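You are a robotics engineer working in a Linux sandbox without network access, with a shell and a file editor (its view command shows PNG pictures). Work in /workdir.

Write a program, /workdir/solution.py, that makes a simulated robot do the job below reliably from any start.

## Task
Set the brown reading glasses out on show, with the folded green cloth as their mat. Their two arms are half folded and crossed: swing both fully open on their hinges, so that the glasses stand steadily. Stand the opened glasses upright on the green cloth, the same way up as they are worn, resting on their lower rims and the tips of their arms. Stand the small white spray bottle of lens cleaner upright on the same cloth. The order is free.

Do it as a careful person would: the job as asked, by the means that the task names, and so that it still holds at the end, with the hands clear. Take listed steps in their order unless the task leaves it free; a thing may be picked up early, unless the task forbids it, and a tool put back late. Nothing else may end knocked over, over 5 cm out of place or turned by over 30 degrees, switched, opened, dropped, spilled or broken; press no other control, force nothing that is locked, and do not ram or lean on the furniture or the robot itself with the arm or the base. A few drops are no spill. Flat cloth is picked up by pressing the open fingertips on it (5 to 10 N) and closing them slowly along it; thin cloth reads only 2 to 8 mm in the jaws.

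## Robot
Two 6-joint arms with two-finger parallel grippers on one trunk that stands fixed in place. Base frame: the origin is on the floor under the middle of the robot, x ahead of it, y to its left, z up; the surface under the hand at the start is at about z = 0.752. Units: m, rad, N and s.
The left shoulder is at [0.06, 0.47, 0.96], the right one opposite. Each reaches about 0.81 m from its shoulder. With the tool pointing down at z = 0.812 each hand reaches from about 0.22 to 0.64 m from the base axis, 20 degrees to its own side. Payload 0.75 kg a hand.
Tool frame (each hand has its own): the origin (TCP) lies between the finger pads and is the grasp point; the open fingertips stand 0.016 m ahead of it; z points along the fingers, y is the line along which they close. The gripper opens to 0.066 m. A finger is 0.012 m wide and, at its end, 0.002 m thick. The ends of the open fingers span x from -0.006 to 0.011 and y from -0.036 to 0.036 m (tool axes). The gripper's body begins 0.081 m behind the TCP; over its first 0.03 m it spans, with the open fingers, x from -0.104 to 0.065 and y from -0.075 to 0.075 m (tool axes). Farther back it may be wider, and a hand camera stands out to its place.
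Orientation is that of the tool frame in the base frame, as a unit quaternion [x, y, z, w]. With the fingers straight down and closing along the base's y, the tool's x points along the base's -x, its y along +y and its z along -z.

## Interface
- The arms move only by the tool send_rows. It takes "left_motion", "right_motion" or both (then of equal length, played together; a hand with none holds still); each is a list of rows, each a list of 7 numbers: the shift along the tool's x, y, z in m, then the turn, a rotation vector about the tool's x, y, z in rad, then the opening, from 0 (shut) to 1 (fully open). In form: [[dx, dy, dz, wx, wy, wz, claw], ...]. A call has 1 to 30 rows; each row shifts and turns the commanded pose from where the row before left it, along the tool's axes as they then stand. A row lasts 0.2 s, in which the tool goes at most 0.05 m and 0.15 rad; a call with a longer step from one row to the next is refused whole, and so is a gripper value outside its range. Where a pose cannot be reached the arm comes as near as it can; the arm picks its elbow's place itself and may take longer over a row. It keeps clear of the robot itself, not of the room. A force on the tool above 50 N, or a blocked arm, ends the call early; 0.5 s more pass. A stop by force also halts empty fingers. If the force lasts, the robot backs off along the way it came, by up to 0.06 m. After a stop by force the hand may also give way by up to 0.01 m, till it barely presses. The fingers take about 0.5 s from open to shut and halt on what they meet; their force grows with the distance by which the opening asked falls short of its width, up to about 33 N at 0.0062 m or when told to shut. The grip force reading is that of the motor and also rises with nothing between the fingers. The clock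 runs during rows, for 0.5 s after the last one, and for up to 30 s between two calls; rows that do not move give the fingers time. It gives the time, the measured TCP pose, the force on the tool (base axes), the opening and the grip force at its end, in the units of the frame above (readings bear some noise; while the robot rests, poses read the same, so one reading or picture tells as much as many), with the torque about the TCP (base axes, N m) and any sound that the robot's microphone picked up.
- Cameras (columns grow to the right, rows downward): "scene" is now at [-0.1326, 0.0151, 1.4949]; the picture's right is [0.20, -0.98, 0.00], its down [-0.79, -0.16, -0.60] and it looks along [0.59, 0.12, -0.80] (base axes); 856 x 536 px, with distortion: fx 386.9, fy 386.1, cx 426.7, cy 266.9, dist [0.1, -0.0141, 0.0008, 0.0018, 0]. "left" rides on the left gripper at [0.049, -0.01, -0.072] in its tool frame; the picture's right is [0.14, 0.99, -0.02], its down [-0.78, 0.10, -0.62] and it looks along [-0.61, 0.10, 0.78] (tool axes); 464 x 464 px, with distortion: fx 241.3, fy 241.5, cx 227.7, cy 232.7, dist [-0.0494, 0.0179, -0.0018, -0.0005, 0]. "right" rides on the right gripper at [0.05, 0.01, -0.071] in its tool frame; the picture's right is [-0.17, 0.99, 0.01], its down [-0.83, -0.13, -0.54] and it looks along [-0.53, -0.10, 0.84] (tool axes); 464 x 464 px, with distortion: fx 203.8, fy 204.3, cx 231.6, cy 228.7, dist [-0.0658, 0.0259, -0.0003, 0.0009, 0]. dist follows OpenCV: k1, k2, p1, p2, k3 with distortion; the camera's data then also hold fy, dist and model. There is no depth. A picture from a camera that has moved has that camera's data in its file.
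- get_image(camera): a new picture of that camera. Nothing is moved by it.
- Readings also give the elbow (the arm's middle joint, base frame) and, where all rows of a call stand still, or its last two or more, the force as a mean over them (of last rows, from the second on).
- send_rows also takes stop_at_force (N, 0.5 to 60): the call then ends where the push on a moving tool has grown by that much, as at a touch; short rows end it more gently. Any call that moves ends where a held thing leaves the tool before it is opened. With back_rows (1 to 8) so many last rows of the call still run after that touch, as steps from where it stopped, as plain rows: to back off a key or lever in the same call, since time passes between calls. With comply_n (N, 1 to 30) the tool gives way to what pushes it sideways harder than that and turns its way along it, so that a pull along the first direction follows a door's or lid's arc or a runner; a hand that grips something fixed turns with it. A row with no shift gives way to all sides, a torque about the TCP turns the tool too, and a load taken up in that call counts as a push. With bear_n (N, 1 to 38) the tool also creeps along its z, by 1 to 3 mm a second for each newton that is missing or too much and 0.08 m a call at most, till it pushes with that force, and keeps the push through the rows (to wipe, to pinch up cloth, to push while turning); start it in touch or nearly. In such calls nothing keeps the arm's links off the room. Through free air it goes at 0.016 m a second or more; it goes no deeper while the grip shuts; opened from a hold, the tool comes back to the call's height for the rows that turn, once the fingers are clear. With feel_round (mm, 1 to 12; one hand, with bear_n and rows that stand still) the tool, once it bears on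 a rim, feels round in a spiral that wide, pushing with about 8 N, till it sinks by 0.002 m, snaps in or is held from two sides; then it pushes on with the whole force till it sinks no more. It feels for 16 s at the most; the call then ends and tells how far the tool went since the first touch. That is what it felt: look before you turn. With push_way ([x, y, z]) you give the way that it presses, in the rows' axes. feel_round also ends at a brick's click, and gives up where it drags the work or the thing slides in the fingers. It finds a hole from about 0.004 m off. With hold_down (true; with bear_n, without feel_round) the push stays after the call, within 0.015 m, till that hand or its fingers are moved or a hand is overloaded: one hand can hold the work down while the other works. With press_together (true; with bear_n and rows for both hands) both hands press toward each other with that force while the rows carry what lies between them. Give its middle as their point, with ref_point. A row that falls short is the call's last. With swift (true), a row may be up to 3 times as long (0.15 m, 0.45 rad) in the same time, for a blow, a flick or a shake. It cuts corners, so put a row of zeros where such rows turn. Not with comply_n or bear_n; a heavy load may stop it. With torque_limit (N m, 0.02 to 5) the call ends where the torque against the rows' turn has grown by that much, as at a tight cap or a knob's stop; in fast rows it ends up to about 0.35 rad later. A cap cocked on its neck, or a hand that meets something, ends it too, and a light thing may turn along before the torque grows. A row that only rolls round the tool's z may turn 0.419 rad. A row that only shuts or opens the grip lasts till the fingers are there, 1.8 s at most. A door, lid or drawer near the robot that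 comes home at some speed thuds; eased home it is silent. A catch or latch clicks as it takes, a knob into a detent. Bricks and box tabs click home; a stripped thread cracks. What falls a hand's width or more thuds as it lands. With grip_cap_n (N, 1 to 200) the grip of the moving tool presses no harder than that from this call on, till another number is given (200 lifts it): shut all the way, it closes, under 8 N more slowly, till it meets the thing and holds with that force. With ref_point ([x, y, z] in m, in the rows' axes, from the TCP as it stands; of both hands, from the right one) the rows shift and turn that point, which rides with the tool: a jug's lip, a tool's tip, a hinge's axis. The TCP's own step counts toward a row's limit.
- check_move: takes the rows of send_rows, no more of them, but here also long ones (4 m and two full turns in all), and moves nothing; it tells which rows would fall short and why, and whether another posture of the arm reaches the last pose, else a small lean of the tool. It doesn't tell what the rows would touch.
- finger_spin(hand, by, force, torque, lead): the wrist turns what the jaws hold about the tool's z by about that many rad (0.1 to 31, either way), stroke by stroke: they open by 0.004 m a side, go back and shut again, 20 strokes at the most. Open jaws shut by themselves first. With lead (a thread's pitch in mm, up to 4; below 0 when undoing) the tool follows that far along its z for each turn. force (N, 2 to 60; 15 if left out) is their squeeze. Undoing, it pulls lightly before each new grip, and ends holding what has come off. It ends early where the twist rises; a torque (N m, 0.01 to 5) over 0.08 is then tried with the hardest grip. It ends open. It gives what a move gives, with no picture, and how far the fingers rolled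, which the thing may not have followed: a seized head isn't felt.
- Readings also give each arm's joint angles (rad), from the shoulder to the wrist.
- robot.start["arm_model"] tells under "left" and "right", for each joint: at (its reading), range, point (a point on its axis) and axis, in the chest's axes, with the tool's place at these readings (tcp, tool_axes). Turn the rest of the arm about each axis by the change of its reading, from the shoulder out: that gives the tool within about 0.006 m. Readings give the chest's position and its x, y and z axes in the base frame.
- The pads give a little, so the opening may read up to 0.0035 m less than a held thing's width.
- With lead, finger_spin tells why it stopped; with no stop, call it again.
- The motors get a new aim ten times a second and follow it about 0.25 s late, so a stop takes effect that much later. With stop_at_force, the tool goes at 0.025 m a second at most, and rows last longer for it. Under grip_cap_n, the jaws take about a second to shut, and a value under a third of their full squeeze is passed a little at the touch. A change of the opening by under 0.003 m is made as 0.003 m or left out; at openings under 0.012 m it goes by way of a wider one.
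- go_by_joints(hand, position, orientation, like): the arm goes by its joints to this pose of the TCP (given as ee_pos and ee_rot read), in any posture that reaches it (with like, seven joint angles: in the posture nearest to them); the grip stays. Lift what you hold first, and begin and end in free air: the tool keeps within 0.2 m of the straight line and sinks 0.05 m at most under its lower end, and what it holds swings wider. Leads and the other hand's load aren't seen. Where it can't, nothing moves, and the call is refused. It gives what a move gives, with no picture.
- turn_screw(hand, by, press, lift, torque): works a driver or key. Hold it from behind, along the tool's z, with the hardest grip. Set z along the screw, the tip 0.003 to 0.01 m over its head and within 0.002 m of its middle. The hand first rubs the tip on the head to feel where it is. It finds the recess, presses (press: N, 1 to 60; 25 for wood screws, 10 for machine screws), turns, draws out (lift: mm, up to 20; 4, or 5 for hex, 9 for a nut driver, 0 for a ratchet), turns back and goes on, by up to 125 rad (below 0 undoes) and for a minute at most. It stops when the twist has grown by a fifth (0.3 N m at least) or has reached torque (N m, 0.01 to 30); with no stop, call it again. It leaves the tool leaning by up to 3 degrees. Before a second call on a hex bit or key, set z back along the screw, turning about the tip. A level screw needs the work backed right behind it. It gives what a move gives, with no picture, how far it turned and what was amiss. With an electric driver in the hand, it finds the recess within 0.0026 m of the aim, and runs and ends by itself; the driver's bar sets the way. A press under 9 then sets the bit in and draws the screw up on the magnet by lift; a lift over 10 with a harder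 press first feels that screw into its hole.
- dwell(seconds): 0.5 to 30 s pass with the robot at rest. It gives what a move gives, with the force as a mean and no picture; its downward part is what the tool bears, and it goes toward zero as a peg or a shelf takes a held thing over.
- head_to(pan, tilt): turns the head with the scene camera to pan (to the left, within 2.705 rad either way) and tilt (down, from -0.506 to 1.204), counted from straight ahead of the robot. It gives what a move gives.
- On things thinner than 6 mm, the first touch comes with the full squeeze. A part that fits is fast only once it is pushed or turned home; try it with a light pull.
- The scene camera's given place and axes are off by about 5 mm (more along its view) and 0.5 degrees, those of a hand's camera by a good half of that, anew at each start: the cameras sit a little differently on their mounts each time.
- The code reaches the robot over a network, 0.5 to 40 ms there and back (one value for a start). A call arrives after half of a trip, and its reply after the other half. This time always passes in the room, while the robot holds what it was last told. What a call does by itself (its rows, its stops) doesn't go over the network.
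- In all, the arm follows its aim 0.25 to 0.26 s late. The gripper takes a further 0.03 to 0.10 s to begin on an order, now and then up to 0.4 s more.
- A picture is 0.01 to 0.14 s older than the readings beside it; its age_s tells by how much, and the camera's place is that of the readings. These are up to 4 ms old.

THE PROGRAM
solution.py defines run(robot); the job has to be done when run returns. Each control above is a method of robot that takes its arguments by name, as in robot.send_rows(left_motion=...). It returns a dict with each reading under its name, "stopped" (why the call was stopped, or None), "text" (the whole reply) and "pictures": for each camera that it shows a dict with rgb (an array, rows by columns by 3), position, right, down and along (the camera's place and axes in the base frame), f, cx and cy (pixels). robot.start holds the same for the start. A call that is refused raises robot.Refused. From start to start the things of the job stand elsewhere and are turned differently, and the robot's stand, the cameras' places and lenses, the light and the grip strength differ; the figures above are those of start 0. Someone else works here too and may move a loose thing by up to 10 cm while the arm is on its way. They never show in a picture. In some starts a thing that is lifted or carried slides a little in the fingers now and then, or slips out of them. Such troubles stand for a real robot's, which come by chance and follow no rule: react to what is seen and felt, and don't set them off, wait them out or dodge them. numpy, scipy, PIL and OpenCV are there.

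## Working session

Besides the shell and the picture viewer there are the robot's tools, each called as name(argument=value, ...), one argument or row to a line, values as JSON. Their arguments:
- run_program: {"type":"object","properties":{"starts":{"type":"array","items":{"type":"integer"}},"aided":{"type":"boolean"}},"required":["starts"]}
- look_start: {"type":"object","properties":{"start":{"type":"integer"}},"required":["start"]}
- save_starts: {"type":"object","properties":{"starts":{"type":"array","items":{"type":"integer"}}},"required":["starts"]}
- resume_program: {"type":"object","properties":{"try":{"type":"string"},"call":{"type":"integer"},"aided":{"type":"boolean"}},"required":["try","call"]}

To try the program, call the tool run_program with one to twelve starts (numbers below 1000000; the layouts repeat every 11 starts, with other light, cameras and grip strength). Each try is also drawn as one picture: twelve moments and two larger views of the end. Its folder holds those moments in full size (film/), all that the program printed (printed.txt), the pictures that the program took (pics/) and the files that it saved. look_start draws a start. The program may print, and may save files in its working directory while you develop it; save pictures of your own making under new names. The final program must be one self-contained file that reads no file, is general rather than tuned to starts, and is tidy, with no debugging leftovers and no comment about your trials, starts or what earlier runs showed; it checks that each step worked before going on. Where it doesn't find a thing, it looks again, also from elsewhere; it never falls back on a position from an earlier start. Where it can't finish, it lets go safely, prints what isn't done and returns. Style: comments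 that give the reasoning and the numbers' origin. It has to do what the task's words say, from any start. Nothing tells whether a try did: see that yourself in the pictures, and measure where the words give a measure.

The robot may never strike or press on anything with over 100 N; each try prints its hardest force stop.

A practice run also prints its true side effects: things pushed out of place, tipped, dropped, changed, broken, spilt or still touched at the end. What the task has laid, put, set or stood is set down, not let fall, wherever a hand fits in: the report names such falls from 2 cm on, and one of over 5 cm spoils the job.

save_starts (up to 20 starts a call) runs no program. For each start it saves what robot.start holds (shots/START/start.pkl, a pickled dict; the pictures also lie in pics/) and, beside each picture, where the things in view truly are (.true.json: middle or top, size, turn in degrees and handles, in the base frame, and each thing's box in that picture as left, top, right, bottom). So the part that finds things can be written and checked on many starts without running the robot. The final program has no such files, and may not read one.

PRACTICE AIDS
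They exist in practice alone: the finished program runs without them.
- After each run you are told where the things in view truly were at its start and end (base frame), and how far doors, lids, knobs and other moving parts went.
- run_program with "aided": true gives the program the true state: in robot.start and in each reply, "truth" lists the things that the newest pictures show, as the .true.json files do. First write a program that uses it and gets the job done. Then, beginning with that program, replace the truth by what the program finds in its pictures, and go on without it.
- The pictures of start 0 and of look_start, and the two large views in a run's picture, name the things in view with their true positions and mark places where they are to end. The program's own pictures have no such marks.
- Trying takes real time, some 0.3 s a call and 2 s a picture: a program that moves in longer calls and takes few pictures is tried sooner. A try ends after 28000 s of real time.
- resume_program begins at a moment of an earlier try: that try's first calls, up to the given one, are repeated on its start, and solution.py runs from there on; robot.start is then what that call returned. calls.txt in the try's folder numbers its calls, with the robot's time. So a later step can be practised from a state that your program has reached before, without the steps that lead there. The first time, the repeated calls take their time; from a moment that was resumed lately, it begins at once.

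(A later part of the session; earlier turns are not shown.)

```bash
cd /workdir && cat dev/p6_job.py | head -420
```

```text
# ---------------------------------------------------------------- finding the things

# Out of the scene camera's way: high, near the own shoulder, fingers down; the right hand also away from the shelf.
PARKED = {"left": np.array([0.1, -0.35, 1.75, 0, 1.55, 0]), "right": np.array([0.25, -0.35, 1.75, 0, 1.55, 0])}
# Side-on to the desk, one arm stands between the head and the things; it leans forward out of the way.
PARKED_ASIDE = {"left": np.array([-0.3, 0.25, 1.3, 0, 1.55, 0]), "right": np.array([0.3, 0.25, 1.3, 0, 1.55, 0])}
THINGS = (CLOTH, GLASSES, BOTTLE)
# The distance at which each fills the picture above the fingers, and a slope of sight at which its height shows.
SIGHT = {CLOTH: (0.29, 55 * DEG), GLASSES: (0.24, 55 * DEG), BOTTLE: (0.23, 42 * DEG)}
SEARCH_SIGHT = (0.3, 55 * DEG)


class Lookout:
    """Finds the things with the scene camera, and measures them with the hands' cameras."""

    def __init__(self, arms, planner):
        self.arms, self.belief, self.planner = arms, arms.belief, planner
        self.lost = set(THINGS)

    def travel(self, hand, pose, opening=None):
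        self.arms.play(hand, self.planner.swing(hand, pose, max(self.arms.gaps[hand], opening or 0)), opening)

    def park(self, *hands):
        for hand in hands:
            in_front = (SHOULDER[hand] - SHOULDER[OTHER[hand]]) @ self.planner.mat[:3, 0] > 0.6
            parked = (PARKED_ASIDE if in_front else PARKED)[hand]
            if abs(self.arms.true_joints(hand) - parked).max() > 0.15:
                self.travel(hand, tool_at(hand, parked))

    def scene_view(self):
        """A scene picture. It also tells where the desk is, which the robot may face or have at its side."""
        view = self.arms.picture("scene")
        contrast, mat = view.mat_edge(self.belief.eye(view), self.planner.desk)
        if contrast > 0.35:  # the whole edge in sight gives about 1.2
            self.planner.mat = mat
        return view

    def view_of(self, target, shape=None, hands=HANDS, prefer=None, shun=()):
        """A picture of a point, by whichever of these hands has the best view; None if none has any."""
        if len(hands) > 1:
            hands = sorted(hands, key=lambda hand: np.linalg.norm(target - SHOULDER[hand]))
        for hand in hands:
            if len(hands) > 1:
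                self.park(OTHER[hand])
            cost, pose = self.planner.viewpoint(hand, target, *SIGHT.get(shape, SEARCH_SIGHT), shape, prefer, shun)
            if np.isfinite(cost):
                self.travel(hand, pose, FULL_GAP)
                return self.arms.picture(hand)
        return None

    def can_view(self, shape, hand):
        return np.isfinite(self.planner.viewpoint(hand, self.middle(shape), *SIGHT[shape])[0])

    def middle(self, shape):
        return apply(self.planner.pose(shape), shape.MIDDLE * self.planner.size(shape))

    def see(self, shape, view, share=0.25):
        """Fit a thing where it is expected, and learn from it if at least this share of it is in plain sight."""
        fit = self.belief.match(shape, view)
        if not fit.is_plain(share) or fit.surprise > 5.5 or (shape in self.lost and fit.likeness < 0.4):
            return None
        self.belief.accept(shape, view, fit)
        return fit

    def misses(self, shape, view):
        return self.belief.match(shape, view).is_absent()

    def look(self, shape, hands=HANDS, prefer=None):
        """Measure a thing from close by, and again from another side if the picture leaves a doubt."""
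        tried, shown = [], None
        for _ in range(2):
            view = self.view_of(self.middle(shape), shape, hands, prefer, tried)
            if view is None:
                break
            if shape is CLOTH and shape in self.lost:
                self.turn_cloth(view)
            fit = self.see(shape, view, 0.2 if shape.name in self.belief.holder else 0.5)
            if fit:
                shown = view
                if shape is not GLASSES or all(fit.share_seen(part) > 0.4 for part in GLASSES.SIDES):
                    break
            else:
                self.belief.loosen(shape.name, 6 * DEG, FOLDS)
            tried.append(self.belief.eye(view)[:3, 3])
        if shown is None:
            self.lose(shape)
        return shown

    def lose(self, shape):
        self.lost.add(shape)
        raise Setback(f"the {shape.name}: not where expected")

    def turn_cloth(self, view):
        """From afar the cloth's four sides look alike; settle which is which."""
        index, merits = self.belief.at["cloth"][3], []
        self.belief.loosen("cloth", [0.002, 0.002, 1.5 * DEG, 0.01], [0, 1, 3, SIZE])
        for _ in range(4):
            merits.append(self.belief.match(CLOTH, view).support())
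            self.belief.x[index] += np.pi / 2
        self.belief.x[index] += np.pi / 2 * np.argmax(merits)

    def footing(self, shape, inside):
        """Height over the desk mat, its uncertainty and that of the tilt, for a thing whose points lie so far inside the cloth."""
        if shape is CLOTH or np.max(inside) < -0.02:
            return (-0.0017 if shape is CLOTH else -0.0005), 0.001, 0.5 * DEG  # the bare wood is 2 mm under the mat
        top = self.belief["cloth"][2] + CLOTH.TOP * self.planner.size(CLOTH) - self.planner.desk
        return (top, 0.002, 3 * DEG) if np.min(inside) > 0 else (top / 2, top / 2, 5 * DEG)

    def rest(self, shape):
        """Tell the filter that a thing rests on the desk or the cloth."""
        state, at = self.belief[shape.name], self.belief.at
        inside = 0 if shape is CLOTH else self.planner.on_cloth(apply(state_pose(state), shape.balls(state)[:, :3]))
        height, give, tilt = self.footing(shape, inside)
        lying = state[5] > 1
        resting = [height + lying * BOTTLE.RADIUS * state[6], 0, lying * np.pi / 2]
        self.belief.learn_zero(lambda x: x[at[shape.name][[2, 4, 5]]] - resting - [x[at["desk"][0]], 0, 0], [give, tilt, tilt])

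    def search(self, shape, view, around=None):
        """Fits of a thing anywhere within reach on the desk, or near a point; the best first."""
        belief, eye = self.belief, self.belief.eye(view)
        step = SEARCH_STEP * (0.4 if shape is BOTTLE else 1)  # the bottle is narrow
        places = apply(self.planner.mat, np.mgrid[-0.27:0.36:step, -0.8:0.8:step, 0:1].reshape(3, -1).T + UP * self.planner.desk)
        places = places[np.min([np.linalg.norm(places - SHOULDER[hand], axis=1) for hand in HANDS], axis=0) < REACH]
        height, give, tilt = 0.0, 0.001, 0.01
        if around is not None:
            places = places[np.linalg.norm(places[:, :2] - around[:2], axis=1) < 0.15]
            height, give, _ = self.footing(shape, 0 if shape is CLOTH else self.planner.on_cloth(places))
            tilt = 0.06  # a hand's camera may still be that far off
        elif shape is not CLOTH:  # the job's things lie together; farther off are only the mat's ornaments and the wall
            places = places[np.linalg.norm(places - belief["cloth"][:3], axis=1) < 0.55]
        like = np.r_[np.zeros(6), shape.EXTRA]
        sizes = np.multiply(shape.SIZES, self.planner.size(CLOTH) if "cloth" in belief else 1)
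        sigma = np.r_[0.008, 0.008, give, 0.1, tilt, tilt, np.array(shape.EXTRA_SIGMA) / 2]
        matcher = Matcher(shape, view, eye, places)
        fits = []
        if shape.name in belief:
            like[6:], sizes = belief[shape.name][6:], [self.planner.size(shape)]
            sigma[6:] = np.maximum(sigma[6:] / 2, belief.sigma(shape.name)[6:])
            for upset in shape.mishaps(like):
                fits += matcher.search(places + UP * (height + upset[2]), upset, sizes, shape.YAWS, sigma, 3)
        fits += matcher.search(places + UP * height, like, sizes, shape.YAWS, sigma, 24)
        return sorted(fits, key=lambda fit: -fit.merit())

    def adopt(self, shape, view, fit):
        """Believe a thing to rest where a search has found it."""
        belief, name = self.belief, shape.name
        if name not in belief:
            belief.reset(name, fit.state, np.ones(len(fit.state)))
            # Desk and things are scaled together, the glasses by some percent more.
            belief.learn_zero(lambda x: x[belief.at[name][6]] / shape.EXTRA[0] - x[belief.at["desk"]] / 0.749,
                              [0.06 if shape is GLASSES else 0.015])
        belief.reset(name, fit.state[POSE], [0.1, 0.1, 0.1, 0.3, 0.3, 0.3], POSE)
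        belief.reset(name, fit.state[FOLDS], 8 * DEG, FOLDS)
        self.rest(shape)
        belief.accept(shape, view, fit)

    def scene_fits(self, shape, aside):
        """A scene picture aimed this far to the left on the desk, and the best fits in it at three different places."""
        self.park(*HANDS)
        self.arms.turn_head(apply(self.planner.mat, [0.05, aside, self.planner.desk]))
        view, fits = self.scene_view(), []
        for fit in self.search(shape, view):
            if fit.merit() > 0.4 and all(np.linalg.norm(fit.state[:2] - other.state[:2]) > 0.025 for other in fits):
                fits.append(fit)
        return view, fits[:3]

    def leads(self, shape):
        """Pictures and fits that may show a lost thing, the likeliest first."""
        def from_close(places):
            for place in places:
                place = np.r_[place[:2], self.planner.desk]
                view = self.view_of(place)
                for fit in self.search(shape, view, place)[:1] if view else ():
                    if fit.is_plain(0.4) and fit.likeness > 0.4:
                        yield view, fit

        if shape.name in self.belief:
            yield from from_close([self.middle(shape)])
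        for aside in (0.0, 0.27):
            view, fits = self.scene_fits(shape, aside)
            yield from ((view, fit) for fit in fits)
        yield from from_close([fit.state for fit in fits])
        yield from from_close(apply(self.planner.mat, grid_of((-0.11, 0.09), (0.1, 0.3, 0.5, -0.1, -0.3), [0])))

    def find(self, shape):
        """Follow the leads until a close look bears one out."""
        if shape.name in self.belief:  # what moved the glasses may have moved their arms too
            self.belief.loosen(shape.name, 12 * DEG, FOLDS)
        for view, fit in self.leads(shape):
            before = self.belief.copy()
            self.adopt(shape, view, fit)
            try:
                self.look(shape)
            except Setback:
                self.belief.restore(before)
                continue
            self.lost.discard(shape)
            if shape is not CLOTH:
                self.planner.found_at.setdefault(shape, self.middle(shape))
            return True
        return False


# ---------------------------------------------------------------- the job

FULLY_OPEN = 2.5 * DEG  # a fold is measured to about 0.7 degrees
GRIP_FORCE = 15  # N: holds the bridge against a push on an arm, and does not crush frame or bottle
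# Along and about the tool's axes: what a held thing usually yields between two looks, and what if it slides.
CREEP = np.array([0.0015, 0.001, 0.0015, 0.025, 0.05, 0.025])
SLIDE = np.array([0.006, 0.002, 0.006, 0.1, 0.25, 0.1])


class Job:
    def __init__(self, robot):
        self.arms = Arms(robot)
        self.belief = self.arms.belief
        self.planner = Planner(self.arms)
        self.lookout = Lookout(self.arms, self.planner)
        self.spare_yaws = itertools.cycle(np.array([90, 45, 135, 0]) * DEG)  # another each time, lest a dead end repeat

    # ------------------------------------------------------------ how things stand

    def folded_arms(self, limit):
        """The arms that are not yet open. The less folded one lies on top of the other, so it comes first."""
        folds = self.belief["glasses"][7:]
        return [int(i) + 1 for i in np.argsort(folds) if folds[i] > limit]

    def is_upright(self, shape, within):
        return self.planner.pose(shape)[2, 2] > np.cos(within)

    def stands_on_cloth(self, shape):
        return (shape.name not in self.belief.holder and self.is_upright(shape, 8 * DEG)
                and self.planner.margin(shape, self.planner.pose(shape)) > -0.003)

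    def undone(self):
        if self.lookout.lost:
            return [f"the {shape.name} could not be found" for shape in THINGS if shape in self.lookout.lost]
        checks = ((not self.folded_arms(2 * FULLY_OPEN), "the glasses are not fully open"),
                  (self.stands_on_cloth(GLASSES), "the glasses do not stand on the cloth"),
                  (self.stands_on_cloth(BOTTLE), "the bottle does not stand on the cloth"))
        return [words for done, words in checks if not done]

    def measure_hold(self, shape, hand, prefer=None):
        """See with the free hand's camera how a thing sits in the other hand; gives the picture.

        Where the free hand can't get near, the holder's own camera at least shows that it is still there."""
        lookout = self.lookout
        self.belief.slip(shape.name, SLIDE / 2)
        if shape is BOTTLE:
            self.feel_bottle(hand)
            lookout.see(shape, self.arms.picture(hand), 0.2)  # its lean shows best from close by
        if lookout.can_view(shape, OTHER[hand]):
            return lookout.look(shape, [OTHER[hand]], prefer)
        view = self.arms.picture(hand)
        if lookout.misses(shape, view):
            lookout.lose(shape)
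        return view

    def feel_bottle(self, hand):
        """The jaws' opening tells whether they hold the bottle by its body, by its pump or not at all."""
        belief, size, tool = self.belief, self.planner.size(BOTTLE), self.arms.true_tool(hand)
        share = self.arms.gaps[hand] / (HELD_GAP[BOTTLE] * size)
        if share < 0.25:
            self.lookout.lose(BOTTLE)
        if share < 0.75:
            belief.slip("bottle", SLIDE * [4, 1, 5, 1, 1, 1])
            belief.learn_zero(lambda x: apply(inverse(belief.pose("bottle", self.arms, x)), tool[:3, 3])
                              - BOTTLE.PUMP * size, [0.006, 0.006, 0.012])

    # ------------------------------------------------------------ picking up and setting down

    def pick_up(self, shape, part=None):
        arms, planner, lookout = self.arms, self.planner, self.lookout
        hand, hold = planner.choose_grasp(shape, part)
        lookout.park(OTHER[hand])
        lookout.look(shape, [hand], prefer=planner.pose(shape) @ hold)
        # Each look on the way in shows whether someone has moved the thing. In doubt, back out and look again.
        standoff = 0.07 if shape is GLASSES else 0.095
        lookout.travel(hand, backed(planner.pose(shape) @ hold, standoff), FULL_GAP)
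        for again in (False, True):
            if not lookout.see(shape, arms.picture(hand)):
                lookout.lose(shape)
            arms.straight(hand, backed(planner.pose(shape) @ hold, 0.045), opening=OPEN_GAP[shape])
            arms.straight(hand, planner.pose(shape) @ hold, 0.012, within=0.0015)
            if again or not lookout.misses(shape, arms.picture(hand)):
                break
            arms.straight(hand, backed(arms.true_tool(hand), standoff))
            arms.grip(hand, [FULL_GAP])
        self.take(shape, hand)
        # The bottle shows in the jaws' opening; the bridge is too thin for that and has to be seen.
        if lookout.misses(shape, arms.picture(hand)) if shape is GLASSES else not self.holds_body(hand):
            self.measure_hold(shape, hand)
        return hand

    def holds_body(self, hand):
        return abs(self.arms.gaps[hand] - HELD_GAP[BOTTLE] * self.planner.size(BOTTLE)) < 0.006

    def carry(self, shape, hand, way):
        """If the bottle slides, the fingers catch it by the pump and drag its foot; so feel for that every few steps."""
        gap = self.arms.gaps[hand]
        for leg in np.array_split(way, len(way) // 4 + 1 if shape is BOTTLE else 1):
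            self.arms.follow(hand, leg)
            if self.arms.gaps[hand] < gap - 0.004:
                raise Setback(f"the {shape.name} slid in the fingers")

    def take(self, shape, hand):
        """Shut the fingers gently on a thing, which centres it and squares it up, and lift it."""
        arms, belief = self.arms, self.belief
        arms.ease(hand)
        try:
            nearing = np.linspace(arms.opening[hand], HELD_GAP[shape] + 0.006, 4)
            arms.grip(hand, [*nearing, 0, 0, 0, 0], grip_cap_n=GRIP_FORCE)
        finally:  # even if that was cut short, the fingers may hold it now
            belief.hand_over(shape.name, arms, hand)
        belief.slip(shape.name, [0.0015, 0.004, 0.0015, 0.15, 0.04, 0.15])
        belief.loosen(shape.name, 5 * DEG, FOLDS)  # the tips of the glasses' arms drag on the desk meanwhile
        points, to_tool = shape.pinched(belief[shape.name], self.planner.hold_of(shape, hand)), inverse(arms.tools[hand])
        belief.learn_zero(lambda x: apply(to_tool @ state_pose(x[belief.at[shape.name]]), points)[:, 1],
                          [0.0007] * len(points))
        arms.follow(hand, self.planner.lift(shape, hand, self.planner.hold_of(shape, hand))[1])

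    def release(self, shape, hand):
        """Open the fingers just clear of a thing. The bottle first settles while the pads still guide it."""
        arms = self.arms
        with contextlib.suppress(Setback):  # the fingers have to open whatever happens
            arms.ease(hand)
            if shape is BOTTLE:
                arms.grip(hand, [arms.opening[hand]] * 4, grip_cap_n=1)
        self.belief.hand_over(shape.name, arms, None)
        self.belief.loosen(shape.name, [0.003, 0.003, 0.005, 0.04, 0.05, 0.05])
        arms.grip(hand, np.minimum(arms.gaps[hand] + np.array([0.0035] * 6 + [0.007, 0.012]), FULL_GAP))

    def withdraw(self, hand):
        """Back a low hand out along its fingers, opening them some more if they are round something."""
        arms, tool = self.arms, self.arms.true_tool(hand)
        if tool[2, 3] < self.planner.desk + 0.13:
            if arms.opening[hand] > 0:
                arms.grip(hand, [min(arms.opening[hand] + 0.018, FULL_GAP)])
            way = np.array(line(tool, backed(tool, 0.09), 0.015))
            arms.follow(hand, way[np.minimum.accumulate(arms.room(hand, way)) > -0.15])

    def lower(self, hand, tool, press):
        """Bring a hand straight down to a pose, on the way pressing this much deeper."""
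        arms = self.arms

        def height():
            return (arms.true_tool(hand) - tool)[2, 3]

        arms.straight(hand, shifted(tool, UP * max(height(), 0.015)))
        arms.straight(hand, shifted(tool, UP * 0.013), 0.008, within=0.0015)
        deepest = shifted(tool, -UP * press)
        arms.follow(hand, line(arms.true_tool(hand), deepest, 0.004) + [deepest] * 5 + line(deepest, tool, 0.003))
        # Only the height is corrected now; a move to the side would drag the thing's foot.
        for _ in range(2):
            if height() > 0.002 or (press and height() < -0.001):
                arms.follow(hand, [shifted(arms.true_tool(hand), -UP * height())] * 2)
        # If the hand is still high, the thing bears on something, unless the arm is at its limit.
        if height() > 0.008 and arms.met_limit():
            raise Setback(f"the {hand} hand could not be lowered")

    def props_bottle(self, hand):
        """Whether the bottle has tipped against one of the fingers that have just let it go."""
        self.belief.loosen("bottle", 8 * DEG, [4, 5])
        return (self.lookout.see(BOTTLE, self.arms.picture(hand))
                and abs(self.planner.pose(BOTTLE)[:2, 2] @ self.arms.true_tool(hand)[:2, 1]) > np.sin(6 * DEG))

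    def put_down(self, shape, hand, goal, press=0.0):
        """Set a thing down, and see that it stands."""
        lookout = self.lookout
        self.lower(hand, goal @ self.planner.hold_of(shape, hand), press)
        self.release(shape, hand)
        if shape is BOTTLE and self.props_bottle(hand):
            self.take(shape, hand)
            raise Setback("the bottle would not stand")
        lookout.rest(shape)
        self.withdraw(hand)
        lookout.see(CLOTH, lookout.look(shape, [hand]), 0.4)

    def set_aside(self, shape, hand):
        """Set a held thing on the bare desk, where it can be taken with a better hold or by the other hand."""
        self.lookout.park(OTHER[hand])
        self.planner.regrasp[shape] += REGRASP
        # A bottle that has to be laid down is best raised again from across the desk.
        chart, index = self.planner.to_spare_place(shape, hand, next(self.spare_yaws) if shape is GLASSES else 0.0)
        self.carry(shape, hand, chart.way_to(index))
        self.measure_hold(shape, hand)
        self.put_down(shape, hand, self.planner.levelled(chart.poses[index], chart.hold, -0.002))

    def stand_on_cloth(self, shape, hand):
        """If this hold is much worse for that than a new one promises to be, set the thing aside instead."""
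        planner, lookout = self.planner, self.lookout
        lookout.park(OTHER[hand])
        cost, chart, index = planner.to_cloth(shape, hand, planner.hold_of(shape, hand), planner.pose(shape))
        if cost > planner.regrasp[shape] + REGRASP:
            self.set_aside(shape, hand)
            return
        self.carry(shape, hand, chart.way_to(index))
        view = self.measure_hold(shape, hand)
        if not lookout.see(CLOTH, view, 0.4):
            if lookout.can_view(CLOTH, OTHER[hand]):
                lookout.look(CLOTH, [OTHER[hand]])
            elif lookout.misses(CLOTH, view):
                lookout.lose(CLOTH)
        self.put_down(shape, hand, planner.goals(shape)[0][index], PRESS_DEPTH[shape])

    # ------------------------------------------------------------ opening the glasses

    def open_arm(self, part, holder, beyond):
        """Swing an arm of the held glasses open with the other hand's shut fingers; False if there is no way to."""
        arms, planner, lookout, pusher = self.arms, self.planner, self.lookout, OTHER[holder]
        cost, chart, index, axes, length = planner.to_push(part, holder, planner.hold_of(GLASSES, holder), planner.pose(GLASSES))
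        if cost > 3 * REGRASP:
            return False

        def path():
            return planner.pose(GLASSES) @ planner.push_path(part, axes, length, beyond)

        way = chart.way_to(index)
```

```bash
cd /workdir && sed -n 420,540p dev/p6_job.py; cat dev/tail.py; cat dev/p1_kin.py dev/p2_body.py
```

```text
        way = chart.way_to(index)
        if ball_gap(arm_balls(holder, way, 0.0), planner.arm_now(pusher)).min() < 0.025:
            lookout.park(pusher)
        arms.follow(holder, way)
        self.measure_hold(GLASSES, holder, prefer=path()[0])
        lookout.travel(pusher, path()[0], 0.0)
        self.belief.slip("glasses", CREEP / 2)
        view = arms.picture(pusher)
        if not lookout.see(GLASSES, view) and lookout.misses(GLASSES, view):
            lookout.lose(GLASSES)
        _, inside, *arc, off, above = path()
        # From now on the arm may stand anywhere between its old fold and the stop.
        fold = self.belief["glasses"][SIZE + part]
        self.belief.reset("glasses", fold / 4, fold / 3 + 3 * DEG, SIZE + part)
        self.belief.loosen("glasses", 3 * DEG, FOLDS)
        arms.straight(pusher, backed(inside, 0.03), within=0.003)
        arms.straight(pusher, inside, 0.01)
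        arms.follow(pusher, [pose for a, b in zip([inside] + arc, arc) for pose in line(a, b, 0.006)])
        arms.straight(pusher, arc[-1], within=0.0015)
        arms.follow(pusher, line(arc[-1], off, 0.006) + line(off, above))
        self.measure_hold(GLASSES, holder)
        return True

    def set_out_glasses(self):
        folded = self.folded_arms(FULLY_OPEN)
        holder = self.pick_up(GLASSES, folded[0] if folded else None)
        for part in folded:
            # Past the stop, the pads and the soft wrist give way; push farther only if that was not enough.
            for beyond in (0.006, 0.009):
                if part in self.folded_arms(FULLY_OPEN) and not self.open_arm(part, holder, beyond):
                    break
            if part in self.folded_arms(2 * FULLY_OPEN):
                self.set_aside(GLASSES, holder)
                return
        self.stand_on_cloth(GLASSES, holder)

    # ------------------------------------------------------------ the whole

    def free_hands(self):
        """After a setback: get both hands empty and clear, without letting anything fall."""
        holders = {self.belief.holder[s.name][0]: s for s in THINGS if s.name in self.belief.holder}
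        for hand in HANDS:
            if hand not in holders:
                self.withdraw(hand)
        for hand, shape in holders.items():
            try:
                self.lookout.lost.discard(shape)
                self.belief.slip(shape.name, SLIDE)
                self.measure_hold(shape, hand)
                self.set_aside(shape, hand)
            except Setback:
                self.lookout.lost.add(shape)
                if shape.name in self.belief.holder:
                    self.let_go(shape, hand)

    def let_go(self, shape, hand):
        """Open a hand; if anything may still be between its fingers, first bring that down to the desk."""
        arms, planner = self.arms, self.planner
        try:
            if planner.overhang(self.lookout.middle(shape)) > 0:
                self.lookout.park(OTHER[hand])
                chart, index = planner.to_spare_place(shape, hand, 0.0)
                arms.follow(hand, chart.way_to(index))
            tool = arms.true_tool(hand)
            floor = planner.desk + (CLOTH.TOP if planner.on_cloth(tool[:3, 3]) > -0.06 else 0)
            drop = planner.pose(shape)[2, 3] - floor - 0.002
            if arms.gaps[hand] > 0.001 and drop > 0:
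                arms.straight(hand, shifted(tool, -UP * drop), 0.006)
        finally:
            self.release(shape, hand)
        self.withdraw(hand)

    def next_step(self):
        """Do the next thing that is not done; True when nothing is left that can be done."""
        for shape in THINGS:
            if shape in self.lookout.lost and not self.lookout.find(shape):
                return True
        if self.folded_arms(2 * FULLY_OPEN) or not self.stands_on_cloth(GLASSES):
            # The glasses need the whole cloth; the bottle then goes between their arms.
            if self.planner.on_cloth(self.lookout.middle(BOTTLE)) > -0.04:
                self.set_aside(BOTTLE, self.pick_up(BOTTLE))
            else:
                self.set_out_glasses()
        elif not self.stands_on_cloth(BOTTLE):
            self.stand_on_cloth(BOTTLE, self.pick_up(BOTTLE))
        else:
            self.belief.loosen("glasses", CREEP)
            self.belief.loosen("glasses", 3 * DEG, FOLDS)
            view = self.lookout.look(GLASSES)
            for shape in (CLOTH, BOTTLE):
                if not self.lookout.see(shape, view, 0.4):
                    self.lookout.look(shape)
            return not self.undone()
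        return False

    def run(self):
        self.lookout.scene_view()
        upset = False
        for _ in range(24):
            try:
                if upset:
                    self.free_hands()
                upset = False
                if self.next_step():
                    break
            except Setback as setback:
                print("Setback:", setback)
                upset = True
        try:
            for shape in THINGS:
                if shape.name in self.belief.holder:
                    self.let_go(shape, self.belief.holder[shape.name][0])
            self.free_hands()
            self.lookout.park(*HANDS)
        except Setback as setback:
            print("The hands could not be parked:", setback)
        print("Not done: " + "; ".join(self.undone()) if self.undone() else "Done.")


def run(robot):
    Job(robot).run()


# ======== development hooks (not part of the final program)
import pickle as _pk, time as _time, traceback as _tb
def _true_state(T,name):
    if name=='glasses':
        l,r=T['reading glasses left temple'],T['reading glasses right temple']
        a,b=np.array(l['pivot']),np.array(r['pivot']); D=np.linalg.norm(a-b); X=unit(a-b); Z=np.array(l['axis']); Z=unit(Z-X*(Z@X))
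        R=np.c_[X,np.cross(Z,X),Z]@rot_x(1.4*DEG)
        return np.r_[pose_state(pose_of((a+b)/2-R@[0,-.3,.231]*D,R),np.zeros(6)),D,l['now']*DEG,r['now']*DEG]
    if name=='bottle':
        b=T['spray bottle']; return np.r_[b['centre'][:2],b['foot_top_z'][0],0,0,b['tilt']*DEG,max(b['size'])/.083]
    c=T['folded cleaning cloth']; k=np.array(c['corners'])[:,:2]; e1=(k[1]-k[0]+k[2]-k[3])/2; e2=(k[2]-k[1]+k[3]-k[0])/2
    if np.linalg.norm(e1)>np.linalg.norm(e2): e1,e2=e2,e1
    s=(np.linalg.norm(e1)+np.linalg.norm(e2))/(.1486+.167)
    return np.r_[k.mean(0),c['centre'][2]-.01*s,heading(e1),0,0,s]
import builtins as _b
_trace=None; _sb=[]
def print(*a,**k):
    global _trace
    if 'file' in k: return _b.print(*a,**k)
    if _trace is None: _trace=open('trace.txt','w')
    _b.print(*a,file=_trace,flush=True); t=str(a[0])
    if '!!' in t: a=(t,str(a[1])[:260])
    if t.startswith('Setb'):
        _sb.append(1)
        if len(_sb)>5: return
    if not t.startswith((' ','#')) or '!!' in t: _b.print(*([f'@{_spy.n}'] if t.startswith('Setb') else []),*a)
def _f(v,n=1): return '['+' '.join(f'{a:.{n}f}' for a in np.ravel(v))+']'
def _fs(d,n=0):
    d=np.array(d); return _f(np.r_[d[:3]*1e3,wrap(d[3:6])/DEG,d[6]*(1e3 if len(d)>7 else 100),d[7:]/DEG],n)
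class _Spy:
    def __init__(s,r): s.r=r; s.start=r.start; s.Refused=r.Refused; s.last=r.start; s.log=[]; s.cmd={}; s.lead=[]; s.truth={}; s.n=0; s.calls=open('moves.txt','w')
    def __getattr__(s,k):
        def call(**kw):
            s.n+=1; rep=getattr(s.r,k)(**kw)
            if k=='get_image':
                s.truth={t['name']:t for t in rep.get('truth') or []}; c=kw['camera']; B=_job.belief
                s.log.append(dict(cam=c,n=s.n,pic=dict(rep['pictures'][c]),truth=s.truth,belief=(B.x.copy(),B.cov.copy(),dict(B.at),dict(B.holder)),read={k:v for k,v in s.last.items() if k not in('pictures','text','truth')}))
            elif 'left_ee_pos' in rep:
                s.last=rep
                extra=[l for l in rep['text'].split('\n') if not l.startswith(('left_','right_','time_s','chest','head','left joints','right joints','stops so far'))]  
                if extra: print(f'#{s.n} !!',extra)
                for h in HANDS:
                    T=lambda r:pose_of(r[h+'_ee_pos'],Rotation.from_quat(r[h+'_ee_rot']).as_matrix()); c=s.cmd.setdefault(h,T(s.start))
                    for row in kw.get(h+'_motion',[]): c=c@pose_of(row[:3],rot_of(row[3:6]))
                    s.cmd[h]=T(rep) if rep['stopped'] else c
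                    if h+'_motion' in kw: s.lead.append((s.n,h,joints_for(h,c),joints_for(h,T(rep))))
                    if h+'_motion' in kw: print(s.n,rep['time_s'],h,len(kw[h+'_motion']),rep[h+'_ee_pos'],rep[h+'_joint angles'],'F',rep[h+'_wrist_force'],'gap',rep[h+'_finger_gap'],rep[h+'_grasp_force'],'other',rep[OTHER[h]+'_finger_gap'],file=s.calls,flush=True)
            return rep
        return call
def _wrap(cls,name,after=None):
    f=getattr(cls,name,None)
    if f is None: return
    def g(self,*a,**k):
        if after is None: print(f"#{_spy.n} t={_spy.last['time_s']:.0f} {name}",*[getattr(x,'name',x) for x in a if isinstance(x,(str,int,np.integer,Shape))])
        r=f(self,*a,**k)
        if after: after(self,a,r)
        return r
    setattr(cls,name,g)
def _acc(B,a,r):
    sh,v=a[0],a[1]; st=np.r_[pose_state(B.pose(sh.name,v),np.zeros(6)),B[sh.name][6:]]; o='      ok '+_fs(st)
    try:
        t=_true_state(_spy.truth,sh.name); d=st-t
        if sh is CLOTH: d[3]=wrap(2*d[3])/2
        if sh is BOTTLE:
            T=_spy.truth; P=state_pose(st); d[3:6]=0; d[:3]=apply(P,UP*.0415*st[6])-T['spray bottle']['centre']; d[5]=t[5]
            if 'spray cap' in T: d[4]=np.arccos(min(1,P[:3,2]@unit(np.subtract(T['spray cap']['centre'],T['spray bottle']['centre']))))
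        o+=' err '+_fs(d,1)+(' fold '+_f(t[7:]/DEG) if sh is GLASSES else '')
    except KeyError: pass
    print(o)
def _mat(B,a,f):
    print(f"   #{_spy.n} {a[1].camera[0]}:{a[0].name} sup {f.support():.2f} seen {f.share_seen():.2f} sur {f.surprise:.1f} L{f.likeness:.2f}",_f([f.support(p) for p in np.unique(f.parts)],2),'gaps',_f([a[1].gaps[h]*1e3 for h in HANDS]))
    _spy.log[-1].setdefault('fits',[]).append((a[0].name,f.state,B.eye(a[1]))); _spy.log[-1].setdefault('before',[]).append((B.x.copy(),B.cov.astype('float64'),dict(B.at),dict(B.holder)))
_wrap(Belief,'accept',_acc); _wrap(Belief,'match',_mat)
_wrap(Lookout,'search',lambda s,a,r: print(f'   #{_spy.n} search',a[0].name,a[1].camera,[f'{f.merit():.2f}/{f.support():.2f}@'+_f(f.state[:2],2)+'L'*int(f.state[5]>1) for f in r[:3]]))
_wrap(Planner,'to_push',lambda s,a,r: print('   push',a[1],f'{r[0]:.2f}',*([] if r[2] is None else [_f(r[1].poses[r[2]][:3,3],2),round(heading(r[1].poses[r[2]][:3,0])/DEG),'z',_f(r[3][:,2],2),'x',_f(r[3][:,0],2),r[4]])))
_wrap(Planner,'to_cloth',lambda s,a,r: print('   cloth',a[1],f'{r[0]:.2f}',_f(a[2][:3,2],2),f'h{r[1].poses[-2][2,3]-s.desk:.3f}'))
_wrap(Planner,'choose_grasp',lambda s,a,r: print('   grasp',r[0],'z',_f(r[1][:3,2],2),'x',_f(r[1][:3,0],2)))
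for _n in ('pick_up','open_arm','stand_on_cloth','put_down','free_hands','set_aside','let_go'): _wrap(Job,_n)
_wrap(Lookout,'find')
def run(robot):
    global _spy,_job
    _spy=_Spy(robot); t=_time.process_time()
    try: _job=Job(_spy); _job.run()
    except Exception: print(_tb.format_exc()[-900:])
    try:
        _spy.get_image(camera='scene'); T=_spy.truth; g,c,b=[_true_state(T,n) for n in ('glasses','cloth','bottle')]
        if np.cos(c[3]-_job.belief['cloth'][3])<0: c[3]+=np.pi
        _job.belief.x[_job.belief.at['cloth']]=c
        print('TRUE feet',_f(_job.planner.on_cloth(apply(state_pose(g),GLASSES.FEET[:,:3]*g[6]))*1e3,0),'z',round((g[2]-c[2])*1e3),'tilt',_f(g[4:6]/DEG,0),'fold',_f(g[7:]/DEG),'bottle tilt',round(b[5]/DEG),'in',round(_job.planner.on_cloth(b[:3])*1e3))
    except Exception: pass
    print('cpu',round(_time.process_time()-t),'desk',round(_job.planner.desk,4),*[_f(_job.belief[h][:6]/DEG) for h in HANDS])
    for e in _spy.log: e['pic']['rgb']=cv2.imencode('.png',e['pic']['rgb'])[1]
    _pk.dump(_spy.lead,open('lead.pkl','wb')); _pk.dump(_spy.log,open('log.pkl','wb'))
"""Open the reading glasses and stand them, with the spray bottle, on the green cloth."""
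import contextlib
import copy
import itertools

import cv2
import numpy as np
from scipy.linalg import block_diag
from scipy.sparse import csr_matrix
from scipy.sparse.csgraph import dijkstra
from scipy.spatial import cKDTree
from scipy.spatial.transform import Rotation

# ---------------------------------------------------------------- geometry
# Poses are 4 x 4 matrices in the base frame; lengths are in m, angles in rad.

DEG = np.pi / 180
UP = np.array([0.0, 0.0, 1.0])


def unit(v):
    v = np.asarray(v, float)
    return v / (np.linalg.norm(v, axis=-1, keepdims=True) + 1e-12)


def wrap(angle):
    return (angle + np.pi) % (2 * np.pi) - np.pi


def heading(v):
    return np.arctan2(v[1], v[0])


def rot_x(a):
    c, s = np.cos(a), np.sin(a)
    return np.array([[1, 0, 0], [0, c, -s], [0, s, c]])


def rot_y(a):
    c, s = np.cos(a), np.sin(a)
    return np.array([[c, 0, s], [0, 1, 0], [-s, 0, c]])


def rot_z(a):
    c, s = np.cos(a), np.sin(a)
    return np.array([[c, -s, 0], [s, c, 0], [0, 0, 1]])


def rot_of(vector):
    return cv2.Rodrigues(np.array(vector, float))[0]


def vector_of(rot):
    return Rotation.from_matrix(rot).as_rotvec()


def pose_of(place=(0, 0, 0), rot=None):
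    pose = np.eye(4)
    pose[:3, 3] = place
    if rot is not None:
        pose[:3, :3] = rot
    return pose


def nudge(six):
    """The pose for a shift and a rotation vector."""
    return pose_of(six[:3], rot_of(six[3:6]))


def inverse(pose):
    return pose_of(-pose[:3, :3].T @ pose[:3, 3], pose[:3, :3].T)


def apply(pose, points):
    return np.asarray(points) @ pose[:3, :3].T + pose[:3, 3]


def shifted(pose, by):
    return pose_of(by) @ pose


def backed(pose, distance):
    """The tool drawn back along its fingers."""
    return pose @ pose_of([0, 0, -distance])


def line(start, end, step=0.02, turn=0.1):
    """Poses along the straight way from start (left out) to end."""
    shift, spin = end[:3, 3] - start[:3, 3], vector_of(end[:3, :3] @ start[:3, :3].T)
    count = int(max(np.linalg.norm(shift) / step, np.linalg.norm(spin) / turn)) + 1
    return [pose_of(start[:3, 3] + shift * t, rot_of(spin * t) @ start[:3, :3])
            for t in np.arange(1, count + 1) / count]


def grid_of(*values):
    return np.array(list(itertools.product(*values)))


def leaning(way, lean, roll=0.0):
    """Tool axes with the fingers leaning from straight down toward the heading `way`.

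    At roll 0 the hand's camera is on the underside."""
    return rot_z(way) @ rot_y(np.pi - lean) @ rot_z(roll)


# ---------------------------------------------------------------- the arms' build
# Lengths and ranges are those of robot.start["arm_model"]. The left arm counts its
# three rolling joints the other way round; with those signs undone both arms are alike.

HANDS = ("left", "right")
OTHER = {"left": "right", "right": "left"}
SHOULDER = {"left": np.array([0.06, 0.47, 0.96]), "right": np.array([0.06, -0.47, 0.96])}
JOINT_SIGNS = {"left": np.array([-1, 1, 1, -1, 1, -1]), "right": np.ones(6)}
UPPER_ARM, FOREARM, WRIST_TO_TCP, ELBOW_CRANK = 0.3058, 0.3, 0.1998, 0.1959
FULL_GAP = 0.066
REACH = 0.78  # from the shoulder, with elbow and wrist still a little bent
# The joints' ranges less a margin. The waist keeps each arm off the head's mast. The elbow stays short
# of full stretch and the wrist stays bent one way, because rows fall short in the singular postures.
JOINT_LOW = {hand: np.array([waist, -1.0, 0.55, -2.3, 0.25, -2.93]) for hand, waist in zip(HANDS, (-1.7, -2.3))}
JOINT_HIGH = {hand: np.array([waist, 1.19, 2.7, 2.3, 2.1, 2.93]) for hand, waist in zip(HANDS, (2.3, 1.7))}
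# Opposite corners of the robot's plate, and balls that cover the arms' mounts on it, as its cameras see them.
PLATE_LOW, PLATE_HIGH = np.array([-0.26, -0.615, 0.765]), np.array([0.18, 0.615, 0.835])
MOUNTS = np.array([[*SHOULDER[hand][:2], z, 0.07] for hand in HANDS for z in (0.86, 0.94)])


def links(hand, q):
    """Elbow, wrist and tool pose at the joint angles q."""
    waist = rot_z(q[0])
    elbow = SHOULDER[hand] + waist @ rot_y(q[1] + ELBOW_CRANK)[:, 2] * UPPER_ARM
    forearm = waist @ rot_y(q[1] + q[2])
    wrist = elbow + forearm[:, 2] * FOREARM
    tool = forearm @ rot_z(q[3]) @ rot_y(q[4]) @ rot_z(q[5])
    return elbow, wrist, pose_of(wrist + tool[:, 2] * WRIST_TO_TCP, tool)


def tool_at(hand, q):
    return links(hand, q)[2]


def joints_for(hand, poses):
    """Joint angles for one or many tool poses, elbow up. Out of reach, the elbow comes out stretched."""
    poses = np.asarray(poses)
    x, y, z = np.moveaxis(poses[..., :3, 3] - WRIST_TO_TCP * poses[..., :3, 2] - SHOULDER[hand], -1, 0)
    span, slope, waist = np.sqrt(x * x + y * y + z * z), np.arctan2(np.hypot(x, y), z), np.arctan2(y, x)
    excess = UPPER_ARM ** 2 - FOREARM ** 2
    upper = slope - np.arccos(np.clip((span ** 2 + excess) / (2 * UPPER_ARM * span), -1, 1))
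    fore = slope + np.arccos(np.clip((span ** 2 - excess) / (2 * FOREARM * span), -1, 1))
    cw, sw, cf, sf = np.cos(waist), np.sin(waist), np.cos(fore), np.sin(fore)
    forearm_axes = np.array([[cw * cf, sw * cf, -sf], [-sw, cw, 0 * cw], [cw * sf, sw * sf, cf]])
    m = np.einsum("ij...,...jk->ik...", forearm_axes, poses[..., :3, :3])
    return np.stack([waist, upper - ELBOW_CRANK, fore - upper + ELBOW_CRANK, np.arctan2(m[1, 2], m[0, 2]),
                     np.arctan2(np.hypot(m[0, 2], m[1, 2]), m[2, 2]), np.arctan2(m[2, 1], -m[2, 0])], axis=-1)


def joint_room(hand, q):
    """How far the tightest joint is from the end of its allowed range."""
    return np.minimum(q - JOINT_LOW[hand], JOINT_HIGH[hand] - q).min(axis=-1)


def finger_corners(gap):
    """Corners of the two wedge-shaped fingers in tool axes, as the hand cameras show them."""
    sections = [(0.017, -0.007, 0.008, 0.003), (-0.055, -0.023, 0.023, 0.033)]  # z, x, x, thickness
    return [np.array([[x, side * (gap / 2 + y), z] for z, low, high, thick in sections
                      for x in (low, high) for y in (0, thick)]) for side in (1, -1)]


def moved_balls(poses, balls):
    """Balls (x, y, z, radius), carried to one or many poses."""
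    poses = np.asarray(poses)
    centres = balls[:, :3] @ np.swapaxes(poses[..., :3, :3], -1, -2) + poses[..., None, :3, 3]
    return np.concatenate([centres, np.broadcast_to(balls[:, 3:], centres.shape[:-1] + (1,))], axis=-1)


def hand_balls(poses, gap):
    """Balls that cover a hand: fingers, rail, camera, bracket and wrist."""
    balls = [[0, side * (gap / 2 + y), z, r] for y, z, r in
             ((0.001, 0.007, 0.009), (0.003, -0.02, 0.017), (0.008, -0.055, 0.026)) for side in (1, -1)]
    balls += [[0, side * y, z, r] for y, z, r in ((0.058, -0.095, 0.025), (0.023, -0.1, 0.033)) for side in (1, -1)]
    balls += [[0.052, 0, -0.085, 0.018], [-0.08, 0, -0.11, 0.034], [-0.045, 0, -0.135, 0.025],
              [0, 0, -0.15, 0.042], [0, 0, -0.2, 0.045]]
    return moved_balls(poses, np.array(balls))


FINGER_BALLS = 6  # the first so many of the balls are the fingers'


def arm_balls(hand, poses, gap):
    """Balls that cover a hand and its forearm."""
    poses = np.asarray(poses)
    q = joints_for(hand, poses)
    waist, fore = q[..., 0], q[..., 1] + q[..., 2]
    along = np.stack([np.cos(waist) * np.sin(fore), np.sin(waist) * np.sin(fore), np.cos(fore), 0 * fore], axis=-1)
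    balls = hand_balls(poses, gap)
    return np.concatenate([balls, balls[..., -1:, :] - along[..., None, :] * np.linspace(0.06, FOREARM, 5)[:, None]],
                          axis=-2)


def ball_gap(a, b):
    """The least distance between two sets of balls (or between many pairs of sets)."""
    a, b = a[..., :, None, :], b[..., None, :, :]
    return (np.linalg.norm(a[..., :3] - b[..., :3], axis=-1) - a[..., 3] - b[..., 3]).min(axis=(-1, -2), initial=1.0)


def block_gap(balls, *outside):
    """The least distance of balls from a block, given how far their centres lie outside each of its faces."""
    outside = np.array(outside)
    return (np.linalg.norm(np.maximum(outside, 0), axis=0) + np.minimum(outside.max(axis=0), 0)
            - balls[..., 3]).min(axis=-1)


def plate_gap(balls):
    return block_gap(balls, *np.moveaxis(np.maximum(PLATE_LOW - balls[..., :3], balls[..., :3] - PLATE_HIGH), -1, 0))
```

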